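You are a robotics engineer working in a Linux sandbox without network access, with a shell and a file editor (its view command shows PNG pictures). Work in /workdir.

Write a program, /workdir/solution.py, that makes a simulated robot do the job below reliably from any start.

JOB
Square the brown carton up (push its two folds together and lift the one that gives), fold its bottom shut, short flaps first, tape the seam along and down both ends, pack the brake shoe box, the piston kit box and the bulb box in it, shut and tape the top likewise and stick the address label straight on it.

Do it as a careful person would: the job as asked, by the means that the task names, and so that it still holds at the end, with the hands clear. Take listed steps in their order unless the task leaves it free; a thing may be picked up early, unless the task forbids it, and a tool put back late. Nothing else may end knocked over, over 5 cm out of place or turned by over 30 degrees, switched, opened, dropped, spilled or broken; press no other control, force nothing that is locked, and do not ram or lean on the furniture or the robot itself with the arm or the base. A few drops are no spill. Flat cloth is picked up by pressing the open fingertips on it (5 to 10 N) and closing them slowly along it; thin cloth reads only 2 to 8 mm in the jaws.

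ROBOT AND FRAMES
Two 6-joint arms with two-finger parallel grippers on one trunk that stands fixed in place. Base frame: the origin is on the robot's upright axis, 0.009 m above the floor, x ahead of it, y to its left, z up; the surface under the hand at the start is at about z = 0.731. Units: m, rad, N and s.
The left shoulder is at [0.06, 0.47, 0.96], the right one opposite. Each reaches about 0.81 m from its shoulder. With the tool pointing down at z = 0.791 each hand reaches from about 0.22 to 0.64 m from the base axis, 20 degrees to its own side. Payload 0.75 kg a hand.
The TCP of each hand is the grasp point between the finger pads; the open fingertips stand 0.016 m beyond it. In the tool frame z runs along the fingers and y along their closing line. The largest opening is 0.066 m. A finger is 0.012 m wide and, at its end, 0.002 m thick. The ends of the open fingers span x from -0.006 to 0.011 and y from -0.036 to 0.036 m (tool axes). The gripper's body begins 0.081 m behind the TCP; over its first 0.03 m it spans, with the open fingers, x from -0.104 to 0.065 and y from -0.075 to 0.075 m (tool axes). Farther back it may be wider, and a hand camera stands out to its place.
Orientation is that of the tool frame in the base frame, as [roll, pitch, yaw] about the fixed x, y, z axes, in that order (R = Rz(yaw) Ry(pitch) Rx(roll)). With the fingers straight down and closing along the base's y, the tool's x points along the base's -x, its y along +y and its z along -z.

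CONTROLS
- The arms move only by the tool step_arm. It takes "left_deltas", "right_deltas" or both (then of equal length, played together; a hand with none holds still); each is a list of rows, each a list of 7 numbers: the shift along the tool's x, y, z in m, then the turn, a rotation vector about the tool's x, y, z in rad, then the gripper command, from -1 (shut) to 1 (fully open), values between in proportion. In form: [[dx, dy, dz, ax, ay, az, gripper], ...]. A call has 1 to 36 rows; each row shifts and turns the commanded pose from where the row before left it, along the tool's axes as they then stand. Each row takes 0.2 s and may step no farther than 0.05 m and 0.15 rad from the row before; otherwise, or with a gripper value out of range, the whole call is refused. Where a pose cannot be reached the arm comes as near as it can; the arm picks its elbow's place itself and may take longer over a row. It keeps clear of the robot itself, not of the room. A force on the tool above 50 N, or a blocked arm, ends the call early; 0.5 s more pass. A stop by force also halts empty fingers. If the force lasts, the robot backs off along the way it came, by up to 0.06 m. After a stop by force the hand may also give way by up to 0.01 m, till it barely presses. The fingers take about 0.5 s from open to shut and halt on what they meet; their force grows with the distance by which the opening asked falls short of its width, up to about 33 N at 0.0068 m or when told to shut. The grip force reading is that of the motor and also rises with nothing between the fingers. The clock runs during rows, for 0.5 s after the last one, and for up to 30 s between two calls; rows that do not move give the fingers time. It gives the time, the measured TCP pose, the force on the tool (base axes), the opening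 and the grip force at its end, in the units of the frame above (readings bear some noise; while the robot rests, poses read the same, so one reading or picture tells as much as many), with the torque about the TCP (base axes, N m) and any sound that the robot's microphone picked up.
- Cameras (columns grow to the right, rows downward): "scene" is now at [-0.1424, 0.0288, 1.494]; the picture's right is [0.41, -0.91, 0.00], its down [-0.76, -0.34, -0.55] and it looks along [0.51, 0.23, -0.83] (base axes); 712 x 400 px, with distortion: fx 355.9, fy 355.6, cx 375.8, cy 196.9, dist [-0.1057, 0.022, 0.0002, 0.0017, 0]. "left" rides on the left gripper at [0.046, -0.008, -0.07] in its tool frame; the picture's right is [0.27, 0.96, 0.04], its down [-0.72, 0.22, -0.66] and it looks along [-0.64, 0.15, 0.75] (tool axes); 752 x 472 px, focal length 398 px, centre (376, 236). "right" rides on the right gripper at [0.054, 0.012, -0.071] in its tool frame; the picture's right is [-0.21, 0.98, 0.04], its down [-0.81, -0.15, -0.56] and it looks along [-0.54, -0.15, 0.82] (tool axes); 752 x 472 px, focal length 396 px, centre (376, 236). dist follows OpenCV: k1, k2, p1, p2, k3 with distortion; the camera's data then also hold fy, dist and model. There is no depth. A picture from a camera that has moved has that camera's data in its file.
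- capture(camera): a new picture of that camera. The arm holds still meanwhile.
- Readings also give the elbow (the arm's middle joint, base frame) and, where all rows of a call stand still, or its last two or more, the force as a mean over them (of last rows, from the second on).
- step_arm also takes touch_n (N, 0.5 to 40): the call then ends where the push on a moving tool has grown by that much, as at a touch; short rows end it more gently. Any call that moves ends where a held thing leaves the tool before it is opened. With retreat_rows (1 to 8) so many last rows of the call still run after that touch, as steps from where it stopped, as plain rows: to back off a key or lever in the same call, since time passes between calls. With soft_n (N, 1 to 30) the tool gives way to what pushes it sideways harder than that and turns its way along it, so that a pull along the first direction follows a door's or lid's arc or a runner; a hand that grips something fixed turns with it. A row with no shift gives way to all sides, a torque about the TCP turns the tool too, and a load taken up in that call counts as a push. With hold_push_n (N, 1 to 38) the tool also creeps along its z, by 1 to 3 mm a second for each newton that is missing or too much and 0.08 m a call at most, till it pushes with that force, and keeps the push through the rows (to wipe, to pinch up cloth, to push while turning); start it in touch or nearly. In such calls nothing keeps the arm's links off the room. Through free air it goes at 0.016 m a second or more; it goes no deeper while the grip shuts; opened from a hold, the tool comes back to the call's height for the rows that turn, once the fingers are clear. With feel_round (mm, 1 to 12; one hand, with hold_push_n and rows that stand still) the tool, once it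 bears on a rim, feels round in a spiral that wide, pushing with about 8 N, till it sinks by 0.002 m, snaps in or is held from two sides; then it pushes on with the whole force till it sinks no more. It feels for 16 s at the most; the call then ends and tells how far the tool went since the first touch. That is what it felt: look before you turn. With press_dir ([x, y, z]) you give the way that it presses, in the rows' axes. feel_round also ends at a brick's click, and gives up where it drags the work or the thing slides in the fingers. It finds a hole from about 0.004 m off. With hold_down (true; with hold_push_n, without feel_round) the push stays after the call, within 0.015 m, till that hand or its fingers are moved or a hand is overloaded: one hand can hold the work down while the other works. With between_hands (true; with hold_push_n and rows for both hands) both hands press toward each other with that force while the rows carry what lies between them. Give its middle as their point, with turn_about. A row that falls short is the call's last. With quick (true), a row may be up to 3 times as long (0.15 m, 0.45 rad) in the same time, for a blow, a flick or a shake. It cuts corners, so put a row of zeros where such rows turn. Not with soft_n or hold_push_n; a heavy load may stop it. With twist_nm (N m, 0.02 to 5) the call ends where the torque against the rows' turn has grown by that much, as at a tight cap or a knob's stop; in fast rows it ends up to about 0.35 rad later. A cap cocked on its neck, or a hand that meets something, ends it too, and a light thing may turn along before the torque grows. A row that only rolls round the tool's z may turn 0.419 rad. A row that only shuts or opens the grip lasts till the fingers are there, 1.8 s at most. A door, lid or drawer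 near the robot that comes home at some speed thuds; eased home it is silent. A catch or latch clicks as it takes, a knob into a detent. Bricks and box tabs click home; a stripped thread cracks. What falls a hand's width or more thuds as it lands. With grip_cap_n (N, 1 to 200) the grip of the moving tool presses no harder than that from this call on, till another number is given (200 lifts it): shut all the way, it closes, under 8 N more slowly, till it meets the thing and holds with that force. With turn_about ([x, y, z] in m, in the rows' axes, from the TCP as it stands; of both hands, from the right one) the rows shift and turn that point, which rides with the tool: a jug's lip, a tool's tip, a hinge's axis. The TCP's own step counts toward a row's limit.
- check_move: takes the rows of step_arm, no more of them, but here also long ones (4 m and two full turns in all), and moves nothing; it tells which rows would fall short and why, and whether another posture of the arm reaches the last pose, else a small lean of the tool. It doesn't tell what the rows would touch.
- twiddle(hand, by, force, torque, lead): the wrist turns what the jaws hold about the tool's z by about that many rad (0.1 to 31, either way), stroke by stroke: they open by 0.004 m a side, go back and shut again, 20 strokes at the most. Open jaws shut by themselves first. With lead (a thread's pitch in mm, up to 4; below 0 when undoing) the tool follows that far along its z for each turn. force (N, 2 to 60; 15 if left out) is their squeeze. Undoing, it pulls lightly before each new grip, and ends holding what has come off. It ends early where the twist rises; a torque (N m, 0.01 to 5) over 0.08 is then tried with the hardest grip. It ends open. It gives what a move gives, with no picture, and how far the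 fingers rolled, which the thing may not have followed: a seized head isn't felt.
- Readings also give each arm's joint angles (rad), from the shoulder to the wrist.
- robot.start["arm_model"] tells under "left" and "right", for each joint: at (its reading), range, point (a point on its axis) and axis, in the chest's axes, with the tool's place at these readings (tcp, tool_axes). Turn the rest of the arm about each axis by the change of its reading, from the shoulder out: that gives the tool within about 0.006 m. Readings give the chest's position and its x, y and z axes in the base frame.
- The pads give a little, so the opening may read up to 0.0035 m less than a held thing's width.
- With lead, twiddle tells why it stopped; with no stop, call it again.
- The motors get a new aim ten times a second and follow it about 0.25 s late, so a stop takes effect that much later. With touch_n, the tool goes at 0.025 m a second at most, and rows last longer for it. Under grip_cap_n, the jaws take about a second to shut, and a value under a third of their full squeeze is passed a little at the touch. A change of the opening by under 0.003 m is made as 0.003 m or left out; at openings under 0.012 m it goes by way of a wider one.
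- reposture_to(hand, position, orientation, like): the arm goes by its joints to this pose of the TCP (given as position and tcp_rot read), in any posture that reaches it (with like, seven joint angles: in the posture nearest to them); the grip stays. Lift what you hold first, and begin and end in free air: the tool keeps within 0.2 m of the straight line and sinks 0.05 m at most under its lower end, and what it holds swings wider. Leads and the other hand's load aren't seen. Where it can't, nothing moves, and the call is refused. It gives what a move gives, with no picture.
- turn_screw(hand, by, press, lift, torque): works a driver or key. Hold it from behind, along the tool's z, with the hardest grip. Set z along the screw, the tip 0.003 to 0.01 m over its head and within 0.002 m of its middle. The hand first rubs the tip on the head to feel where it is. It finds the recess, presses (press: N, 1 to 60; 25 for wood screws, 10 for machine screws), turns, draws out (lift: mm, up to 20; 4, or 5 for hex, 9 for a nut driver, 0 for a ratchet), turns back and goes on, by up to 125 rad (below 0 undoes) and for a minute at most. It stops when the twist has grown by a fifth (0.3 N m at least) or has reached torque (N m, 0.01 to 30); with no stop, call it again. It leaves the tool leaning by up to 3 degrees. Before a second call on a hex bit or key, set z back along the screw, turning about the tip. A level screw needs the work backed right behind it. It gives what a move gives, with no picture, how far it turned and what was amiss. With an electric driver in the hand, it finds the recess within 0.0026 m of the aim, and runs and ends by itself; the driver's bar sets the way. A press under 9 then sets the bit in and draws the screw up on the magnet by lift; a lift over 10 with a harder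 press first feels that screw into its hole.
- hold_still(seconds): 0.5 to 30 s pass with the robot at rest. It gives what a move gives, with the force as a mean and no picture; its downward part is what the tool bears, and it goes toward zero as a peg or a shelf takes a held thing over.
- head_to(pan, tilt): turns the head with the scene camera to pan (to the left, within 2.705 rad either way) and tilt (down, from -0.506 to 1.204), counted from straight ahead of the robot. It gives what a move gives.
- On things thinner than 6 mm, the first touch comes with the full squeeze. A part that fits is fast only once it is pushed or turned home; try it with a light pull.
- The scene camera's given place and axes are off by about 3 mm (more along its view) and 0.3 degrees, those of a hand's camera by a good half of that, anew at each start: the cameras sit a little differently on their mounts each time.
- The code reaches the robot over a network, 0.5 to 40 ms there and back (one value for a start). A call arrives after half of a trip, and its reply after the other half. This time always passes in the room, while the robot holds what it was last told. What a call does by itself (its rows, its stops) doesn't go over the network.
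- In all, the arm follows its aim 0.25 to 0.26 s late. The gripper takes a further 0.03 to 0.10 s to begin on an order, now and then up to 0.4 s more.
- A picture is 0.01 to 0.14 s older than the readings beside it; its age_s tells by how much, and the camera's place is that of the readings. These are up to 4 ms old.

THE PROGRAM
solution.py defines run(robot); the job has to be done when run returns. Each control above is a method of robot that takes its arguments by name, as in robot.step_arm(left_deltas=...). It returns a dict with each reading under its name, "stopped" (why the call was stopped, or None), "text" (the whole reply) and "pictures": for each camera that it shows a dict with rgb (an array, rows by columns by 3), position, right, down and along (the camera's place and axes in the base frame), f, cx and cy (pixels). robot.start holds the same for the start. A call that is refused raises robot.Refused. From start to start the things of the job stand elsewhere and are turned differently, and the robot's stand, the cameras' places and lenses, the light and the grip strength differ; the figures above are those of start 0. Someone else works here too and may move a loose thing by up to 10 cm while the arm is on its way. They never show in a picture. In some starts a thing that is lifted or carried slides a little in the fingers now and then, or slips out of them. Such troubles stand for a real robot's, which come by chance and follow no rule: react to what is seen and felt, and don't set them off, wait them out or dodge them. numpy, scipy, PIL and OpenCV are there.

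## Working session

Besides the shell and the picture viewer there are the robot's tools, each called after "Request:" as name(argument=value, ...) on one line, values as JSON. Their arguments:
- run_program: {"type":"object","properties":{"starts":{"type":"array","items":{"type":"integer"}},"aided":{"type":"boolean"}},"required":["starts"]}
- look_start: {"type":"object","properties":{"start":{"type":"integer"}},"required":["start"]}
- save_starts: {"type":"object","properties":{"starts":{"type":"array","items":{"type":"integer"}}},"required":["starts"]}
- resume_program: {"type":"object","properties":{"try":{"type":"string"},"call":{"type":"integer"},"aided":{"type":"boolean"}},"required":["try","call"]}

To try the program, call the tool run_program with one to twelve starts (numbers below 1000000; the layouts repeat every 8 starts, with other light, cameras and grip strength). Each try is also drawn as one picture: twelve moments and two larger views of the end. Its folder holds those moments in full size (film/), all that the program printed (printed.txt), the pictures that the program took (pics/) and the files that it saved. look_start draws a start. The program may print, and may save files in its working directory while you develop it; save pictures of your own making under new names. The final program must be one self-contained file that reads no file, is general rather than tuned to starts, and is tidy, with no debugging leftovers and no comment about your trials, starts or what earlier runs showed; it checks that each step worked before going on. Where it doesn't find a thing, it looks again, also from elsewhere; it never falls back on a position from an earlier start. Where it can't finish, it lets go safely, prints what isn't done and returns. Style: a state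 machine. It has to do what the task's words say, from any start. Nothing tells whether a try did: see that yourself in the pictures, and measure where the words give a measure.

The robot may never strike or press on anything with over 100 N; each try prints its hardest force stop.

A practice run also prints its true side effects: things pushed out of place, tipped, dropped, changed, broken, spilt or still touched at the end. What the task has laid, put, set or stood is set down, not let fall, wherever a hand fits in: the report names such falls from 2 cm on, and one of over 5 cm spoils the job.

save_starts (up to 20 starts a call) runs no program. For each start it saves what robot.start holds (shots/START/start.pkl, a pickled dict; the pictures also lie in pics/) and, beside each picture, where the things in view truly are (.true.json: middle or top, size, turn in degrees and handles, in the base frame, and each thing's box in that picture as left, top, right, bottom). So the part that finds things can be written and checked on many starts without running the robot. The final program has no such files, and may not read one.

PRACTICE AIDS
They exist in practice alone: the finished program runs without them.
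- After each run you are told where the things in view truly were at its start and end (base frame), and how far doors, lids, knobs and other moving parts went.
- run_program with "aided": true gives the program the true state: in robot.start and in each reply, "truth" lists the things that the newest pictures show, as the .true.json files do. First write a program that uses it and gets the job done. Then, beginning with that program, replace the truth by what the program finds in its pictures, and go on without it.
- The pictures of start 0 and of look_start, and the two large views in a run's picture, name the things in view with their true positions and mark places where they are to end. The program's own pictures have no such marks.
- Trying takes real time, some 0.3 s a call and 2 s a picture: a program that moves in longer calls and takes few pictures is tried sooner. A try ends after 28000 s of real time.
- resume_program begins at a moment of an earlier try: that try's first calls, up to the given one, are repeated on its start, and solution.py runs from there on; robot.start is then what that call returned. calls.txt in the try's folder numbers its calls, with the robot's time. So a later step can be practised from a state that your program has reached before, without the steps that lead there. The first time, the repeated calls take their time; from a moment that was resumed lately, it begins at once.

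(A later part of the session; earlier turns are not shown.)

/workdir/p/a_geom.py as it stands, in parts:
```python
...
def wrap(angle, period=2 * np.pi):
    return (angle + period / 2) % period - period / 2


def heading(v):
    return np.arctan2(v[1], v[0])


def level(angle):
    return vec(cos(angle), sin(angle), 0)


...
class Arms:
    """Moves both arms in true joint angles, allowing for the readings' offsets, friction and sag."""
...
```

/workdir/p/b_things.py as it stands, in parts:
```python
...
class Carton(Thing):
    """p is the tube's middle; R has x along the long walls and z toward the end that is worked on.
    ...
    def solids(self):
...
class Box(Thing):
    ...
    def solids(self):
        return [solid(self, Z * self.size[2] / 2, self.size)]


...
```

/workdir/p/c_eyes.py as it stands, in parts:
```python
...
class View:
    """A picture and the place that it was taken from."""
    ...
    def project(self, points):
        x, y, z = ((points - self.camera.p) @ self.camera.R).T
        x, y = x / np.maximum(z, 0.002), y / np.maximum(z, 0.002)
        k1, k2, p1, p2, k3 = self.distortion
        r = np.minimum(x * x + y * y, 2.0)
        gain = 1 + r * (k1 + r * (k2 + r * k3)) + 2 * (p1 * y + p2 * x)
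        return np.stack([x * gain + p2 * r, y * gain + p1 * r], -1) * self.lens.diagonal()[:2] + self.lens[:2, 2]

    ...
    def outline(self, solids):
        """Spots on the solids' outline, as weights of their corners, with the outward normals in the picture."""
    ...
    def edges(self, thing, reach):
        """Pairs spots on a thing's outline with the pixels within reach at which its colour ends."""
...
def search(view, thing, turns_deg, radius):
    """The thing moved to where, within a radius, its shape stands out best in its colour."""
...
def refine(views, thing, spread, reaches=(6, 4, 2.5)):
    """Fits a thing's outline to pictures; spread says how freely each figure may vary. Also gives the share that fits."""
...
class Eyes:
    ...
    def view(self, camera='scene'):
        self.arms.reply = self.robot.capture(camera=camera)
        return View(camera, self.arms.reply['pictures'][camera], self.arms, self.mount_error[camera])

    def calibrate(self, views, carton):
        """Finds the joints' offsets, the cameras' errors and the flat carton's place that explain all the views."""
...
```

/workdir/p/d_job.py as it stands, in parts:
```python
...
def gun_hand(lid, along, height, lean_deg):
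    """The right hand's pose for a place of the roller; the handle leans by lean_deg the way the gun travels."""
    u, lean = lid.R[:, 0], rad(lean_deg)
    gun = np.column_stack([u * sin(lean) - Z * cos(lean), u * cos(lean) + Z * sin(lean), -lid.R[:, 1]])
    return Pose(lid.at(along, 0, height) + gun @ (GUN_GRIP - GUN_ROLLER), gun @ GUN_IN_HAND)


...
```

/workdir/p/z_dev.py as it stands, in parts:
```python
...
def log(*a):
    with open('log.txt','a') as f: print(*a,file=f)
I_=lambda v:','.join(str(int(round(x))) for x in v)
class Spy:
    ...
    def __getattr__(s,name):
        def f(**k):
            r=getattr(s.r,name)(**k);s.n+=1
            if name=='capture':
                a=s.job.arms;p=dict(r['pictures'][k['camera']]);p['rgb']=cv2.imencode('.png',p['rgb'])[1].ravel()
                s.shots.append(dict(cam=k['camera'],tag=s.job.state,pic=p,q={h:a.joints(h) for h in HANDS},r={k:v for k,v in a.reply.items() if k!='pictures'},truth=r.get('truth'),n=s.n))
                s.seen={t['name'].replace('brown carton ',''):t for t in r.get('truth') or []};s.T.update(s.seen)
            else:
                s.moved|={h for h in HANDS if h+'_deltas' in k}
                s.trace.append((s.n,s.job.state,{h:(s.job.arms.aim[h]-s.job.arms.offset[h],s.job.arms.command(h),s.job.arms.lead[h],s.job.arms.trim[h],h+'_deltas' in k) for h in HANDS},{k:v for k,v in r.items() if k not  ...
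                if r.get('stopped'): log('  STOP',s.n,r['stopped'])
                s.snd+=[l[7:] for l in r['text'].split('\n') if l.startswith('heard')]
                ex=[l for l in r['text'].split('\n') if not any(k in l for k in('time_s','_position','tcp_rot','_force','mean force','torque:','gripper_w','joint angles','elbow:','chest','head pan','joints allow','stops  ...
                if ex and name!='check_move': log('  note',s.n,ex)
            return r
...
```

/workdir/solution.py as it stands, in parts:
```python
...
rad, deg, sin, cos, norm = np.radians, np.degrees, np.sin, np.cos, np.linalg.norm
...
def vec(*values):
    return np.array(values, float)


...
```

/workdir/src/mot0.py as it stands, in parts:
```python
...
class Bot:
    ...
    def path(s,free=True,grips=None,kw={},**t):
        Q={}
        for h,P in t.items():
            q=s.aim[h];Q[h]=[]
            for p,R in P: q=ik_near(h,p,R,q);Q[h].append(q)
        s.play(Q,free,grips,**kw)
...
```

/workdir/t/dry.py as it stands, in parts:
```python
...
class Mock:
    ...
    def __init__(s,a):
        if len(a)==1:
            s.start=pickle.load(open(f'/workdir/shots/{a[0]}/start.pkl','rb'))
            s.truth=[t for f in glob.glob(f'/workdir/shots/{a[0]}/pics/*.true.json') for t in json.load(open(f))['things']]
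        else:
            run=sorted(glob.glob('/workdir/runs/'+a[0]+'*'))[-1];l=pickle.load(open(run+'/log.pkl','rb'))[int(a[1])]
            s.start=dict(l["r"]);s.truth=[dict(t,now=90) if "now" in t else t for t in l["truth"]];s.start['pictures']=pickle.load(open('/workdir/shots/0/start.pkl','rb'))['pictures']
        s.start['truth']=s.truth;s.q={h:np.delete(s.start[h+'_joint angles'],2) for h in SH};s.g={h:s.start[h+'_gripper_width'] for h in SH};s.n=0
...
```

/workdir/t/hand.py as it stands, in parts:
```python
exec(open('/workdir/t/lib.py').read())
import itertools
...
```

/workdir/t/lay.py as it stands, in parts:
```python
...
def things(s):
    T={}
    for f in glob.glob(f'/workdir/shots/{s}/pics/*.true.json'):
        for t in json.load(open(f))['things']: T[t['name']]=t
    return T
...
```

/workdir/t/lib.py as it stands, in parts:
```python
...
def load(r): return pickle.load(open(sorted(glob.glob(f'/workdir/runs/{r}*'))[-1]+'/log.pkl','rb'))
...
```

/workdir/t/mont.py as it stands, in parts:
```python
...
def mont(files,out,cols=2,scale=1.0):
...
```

```bash
cd /workdir && sed -i "s/self.arms.reply = self.robot.capture(camera=camera)/self.arms.reply = {**self.arms.reply, **self.robot.capture(camera=camera)}/" p/c_eyes.py && cat > t/h.py <<'E'
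import sys,types,pickle,glob,json,time,os,numpy as np
m=types.ModuleType('sol');sys.modules['sol']=m
exec(compile(''.join(open(f).read() for f in sorted(glob.glob('/workdir/p/*.py'))),'s','exec'),m.__dict__);from sol import *
sys.path.insert(0,'/workdir/t');from mont import mont
class Fake:
    def __init__(s,r): s.start=r
def rundir(r): return sorted(glob.glob('/workdir/runs/'+r+'*'))[-1]
def shots(r): return pickle.load(open((r if '/' in r else rundir(r))+'/log.pkl','rb'))
def mkview(l,off=None,err=None):
    a=Arms(Fake(l['r']));p=dict(l['pic'])
    if p['rgb'].ndim==1: p['rgb']=cv2.imdecode(p['rgb'],1)
    off=l.get('off') if off is None else off;err=l.get('err') if err is None else err
    if off: a.offset=off
    v=View(l['cam'],p,a,err[l['cam']] if err else np.zeros(6));v.raw=p['rgb'];return v
def draw(v,*things,crop=None,s=1,reach=3):
    im=v.raw[...,::-1].copy();im[v.blind>0]=im[v.blind>0]*0.7+np.array([50,0,0]);im=cv2.resize(im,None,fx=s,fy=s,interpolation=cv2.INTER_CUBIC if s>1 else cv2.INTER_AREA)
    for t in things:
        W,N=v.outline(t.solids())
        for p in v.project(W@np.vstack(t.solids())): cv2.circle(im,tuple(np.int32((p+.5)*s)),1,(0,0,255),-1)
        for p in v.edges(t,reach).pixels: cv2.circle(im,tuple(np.int32((p+.5)*s)),1,(0,255,0),-1)
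    if crop:
        c=np.int32(v.project(things[0].p)*s);w,h=np.int32(np.array(crop)*s);im=cv2.getRectSubPix(im,(int(w),int(h)),(float(c[0]),float(c[1])))
    return im
def flat_truth(T):
    T={t['name'].replace('brown carton ',''):t for t in T} if isinstance(T,list) else T
    u=level(rad(T['brown carton']['yaw']));u*=-np.sign(u[1]);R=np.column_stack([u,Z,np.cross(u,Z)])
    return Carton(vec(*T['brown carton']['centre'])+R@(level(rad(2))*0.075+Y*0.002),R,rad([2,0,0,0,0,0]))
def diff(a,b,per=np.pi): return f"d({I_((a.p-b.p)*1000)}) {deg(wrap(heading(a.R[:,0])-heading(b.R[:,0]),per)):.1f}"
E
cat > t/x.py <<'E'
exec(open('t/h.py').read())
def find(v):
    c=Carton(vec(0.42,-0.08,0.745),np.column_stack([-Y,Z,-X]),rad([2,0,0,0,0,0]))
    c=search(v,c,range(-45,46,15),0.3);c=search(v,c,range(-9,10,3),0.06)
    return refine([v],c,[.02,.02,.01,.1],(8,4,2.5))
for r in ('004_start0','004_start3'):
    L=shots(r);t0=time.time();V=[mkview(l) for l in L];T=flat_truth([t for l in L for t in l['truth']])
    sv=[v for v in V if v.name=='scene'];c,sh=find(sv[0]);print(len(V),len(sv),diff(c,T),sh,time.time()-t0)
    a=Arms(Fake(L[0]['r']));e=Eyes(None,a);c,sh=e.calibrate(V,c);print(diff(c,T),np.round(sh,2),{h:deg(o).round(2) for h,o in a.offset.items()},{h:(o*1000).round(1) for h,o in e.mount_error.items()},time.time()-t0)
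mont([draw(v,c) for v in V[0:18:4]+sv[:1]],'t/a.png',3,0.8)
E
python3 t/x.py
```

```text
39 11 d(1,-3,-1) -0.7 0.9846938775510204 0.7545974254608154
d(-2,2,-1) -0.0 [0.98 0.76 0.98 0.95 0.96 0.99 0.98 0.96 0.9  0.81 0.98 0.98 0.67 0.85 0.98 0.62 1.   0.96 0.98 0.98 1.   0.94 1.   1.   0.98 0.96 0.95 0.98 0.99 0.98 0.98 0.82 0.83 0.98 0.73 0.93 0.88 0.98 1.  ] {'left': array([ 0.45,  0.65, -0.84, -0.91,  1.08, -2.53]), 'right': array([-1.  ,  0.05, -0.04,  3.11,  0.39, -1.48])} {'left': array([-1.1,  0.3, -4.8,  3.9, -1.4, -0.9]), 'right': array([-0.8,  2.1,  0.6,  0.5, -0.9, -0.6]), 'scene': array([-1.5,  2.8, -3.1, -0.7, -4.1, -8.2])} 8.262739181518555
39 11 d(-8,6,-2) 0.0 1.0 0.7283921241760254
d(10,4,-2) 0.3 [1.   1.   0.97 0.97 1.   0.87 1.   1.   0.99 1.   0.99 0.98 1.   0.97 0.99 0.99 0.96 0.98 1.   0.99 0.81 1.   0.98 1.   0.98 1.   0.99 0.99 0.96 1.   0.98 0.88 0.89 1.   0.99 0.98 1.   1.   0.99] {'left': array([-0.33,  0.26,  0.11, -1.15, -1.8 , -3.07]), 'right': array([ 1.01,  0.67, -0.53, -1.47, -3.33,  3.1 ])} {'left': array([-0.5, -0.9,  2.8,  1.1,  2.8,  2.4]), 'right': array([-0.6,  0.4,  1.3,  3.9,  1.6,  1.6]), 'scene': array([ 0.4, -3.4, 12.1, 10.4,  0.9, -4.3])} 8.360844850540161
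```

View /workdir/t/a.png

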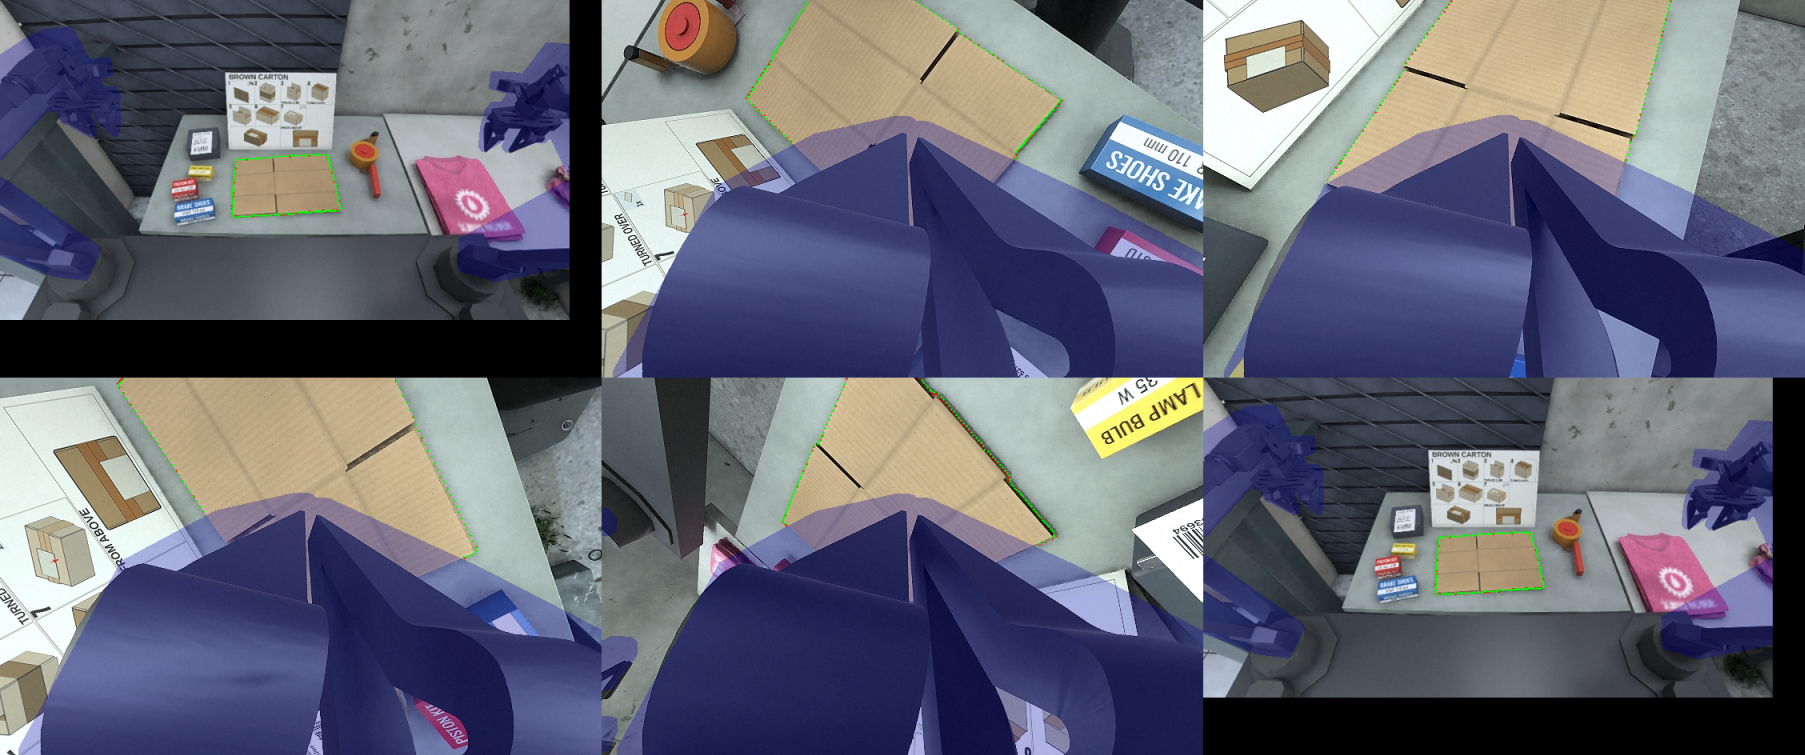

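```bash
cd /workdir && cat runs/*/log.txt | grep -h -e STOP -e " note " | sed 's/[0-9.]\+/N/g; s/left hand/X hand/g; s/right hand/X hand/g' | cut -c1-230 | sort | uniq -c | sort -rn | head -16; grep -h "left the" runs/*/log.txt | head -3 | cut -c1-300; grep -l "left the" runs/*/log.txt | tr '\n' ' '; python3 - <<'E'
import pickle,numpy as np
for n in range(8):
    s=pickle.load(open(f'/workdir/shots/{n}/start.pkl','rb'));print(s['left_position'],s['right_position'],s['left_tcp_rot'],s['right_tcp_rot'])
E
```

```text
     23   STOP N stopped in row N (X hand): the force on the tool passed its limit at N N (the readings are from after the stop); the commanded pose is now the measured one
     15   note N ['X hand out of reach, approached as far as the arm can: row N (row N: joint N at its end (N is at the shoulder); short by N m and N rad)']
     11   STOP N stopped in row N (X hand): the arm was blocked; the commanded pose is now the measured one
     11    note ['X hand out of reach, approached as far as the arm can: row N (row N: joint N at its end (N is at the shoulder); short by N m and N rad)']
      9    note ['stops so far: N, the hardest at N N']
      6    note ['heard: rip']
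      3   note N ["X hand out of reach, approached as far as the arm can: row N (row N: the arm would meet the robot's body; short by N m and N rad)"]
      2 STOP stopped in row N (X hand): the force on the tool passed its limit at N N (the readings are from after the stop); the commanded pose is now the measured one
      2 STOP stopped in row N (X hand): the arm was blocked (hand on something outside); the commanded pose is now the measured one
      2   STOP N stopped in row N (X hand): the held thing left the tool; the commanded pose is now the measured one
      1 STOP stopped in row N (X hand): the held thing left the tool; the commanded pose is now the measured one
      1   note N ['stopped (X hand): the force on the tool passed its limit at N N (the readings are from after the stop) (hand on the other arm); the commanded pose is now the measured one']
      1   note N ['X hand out of reach, approached as far as the arm can: row N (row N: the arm would meet the other arm; short by N m and N rad)', 'the left wrist leant on something, up to N N']
      1   note N ["X hand out of reach, approached as far as the arm can: row N (row N: the arm can't take that pose from this posture; short by N m and N rad)"]
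      1   STOP N stopped (X hand): the force on the tool passed its limit at N N (the readings are from after the stop) (hand on the other arm); the commanded pose is now the measured one
      1    note ['stops so far: N, the hardest at N N', 'stopped in row N (X hand): the force on the tool passed its limit at N N (the readings are from after the stop); the commanded pose is now the measured one']
STOP stopped in row 6 (right hand): the held thing left the tool; the commanded pose is now the measured one
  STOP 84 stopped in row 5 (left hand): the held thing left the tool; the commanded pose is now the measured one
  STOP 136 stopped in row 7 (left hand): the held thing left the tool; the commanded pose is now the measured one
runs/037_start3/log.txt runs/048_start3/log.txt runs/060_start3/log.txt [0.3689, 0.1967, 0.9856] [0.32, -0.1526, 1.029] [3.132, -0.009, -3.142] [-3.131, -0.007, 3.141]
[0.4406, 0.4016, 1.0092] [0.2885, 0.0258, 0.9793] [3.138, -0.011, 3.141] [-3.126, -0.007, -3.14]
[0.3971, 0.2151, 1.0138] [0.2803, -0.0725, 1.0586] [3.133, -0.009, 3.14] [-3.131, -0.005, -3.141]
[0.3646, 0.3362, 0.9808] [0.2908, 0.0013, 1.0565] [3.138, -0.012, -3.141] [-3.14, -0.001, -3.14]
[0.3272, 0.1364, 1.0373] [0.3265, -0.1369, 1.0173] [3.129, -0.009, 3.141] [-3.133, -0.009, 3.142]
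[0.3185, 0.1548, 1.0384] [0.2795, -0.0784, 1.0525] [3.131, -0.01, 3.14] [-3.129, -0.007, -3.141]
[0.3203, 0.1528, 1.0658] [0.3683, -0.1993, 1.0289] [3.133, -0.007, 3.14] [-3.134, -0.007, -3.14]
[0.3197, 0.1525, 1.0468] [0.3656, -0.2035, 0.9969] [3.135, -0.007, -3.142] [-3.133, -0.007, -3.14]
```

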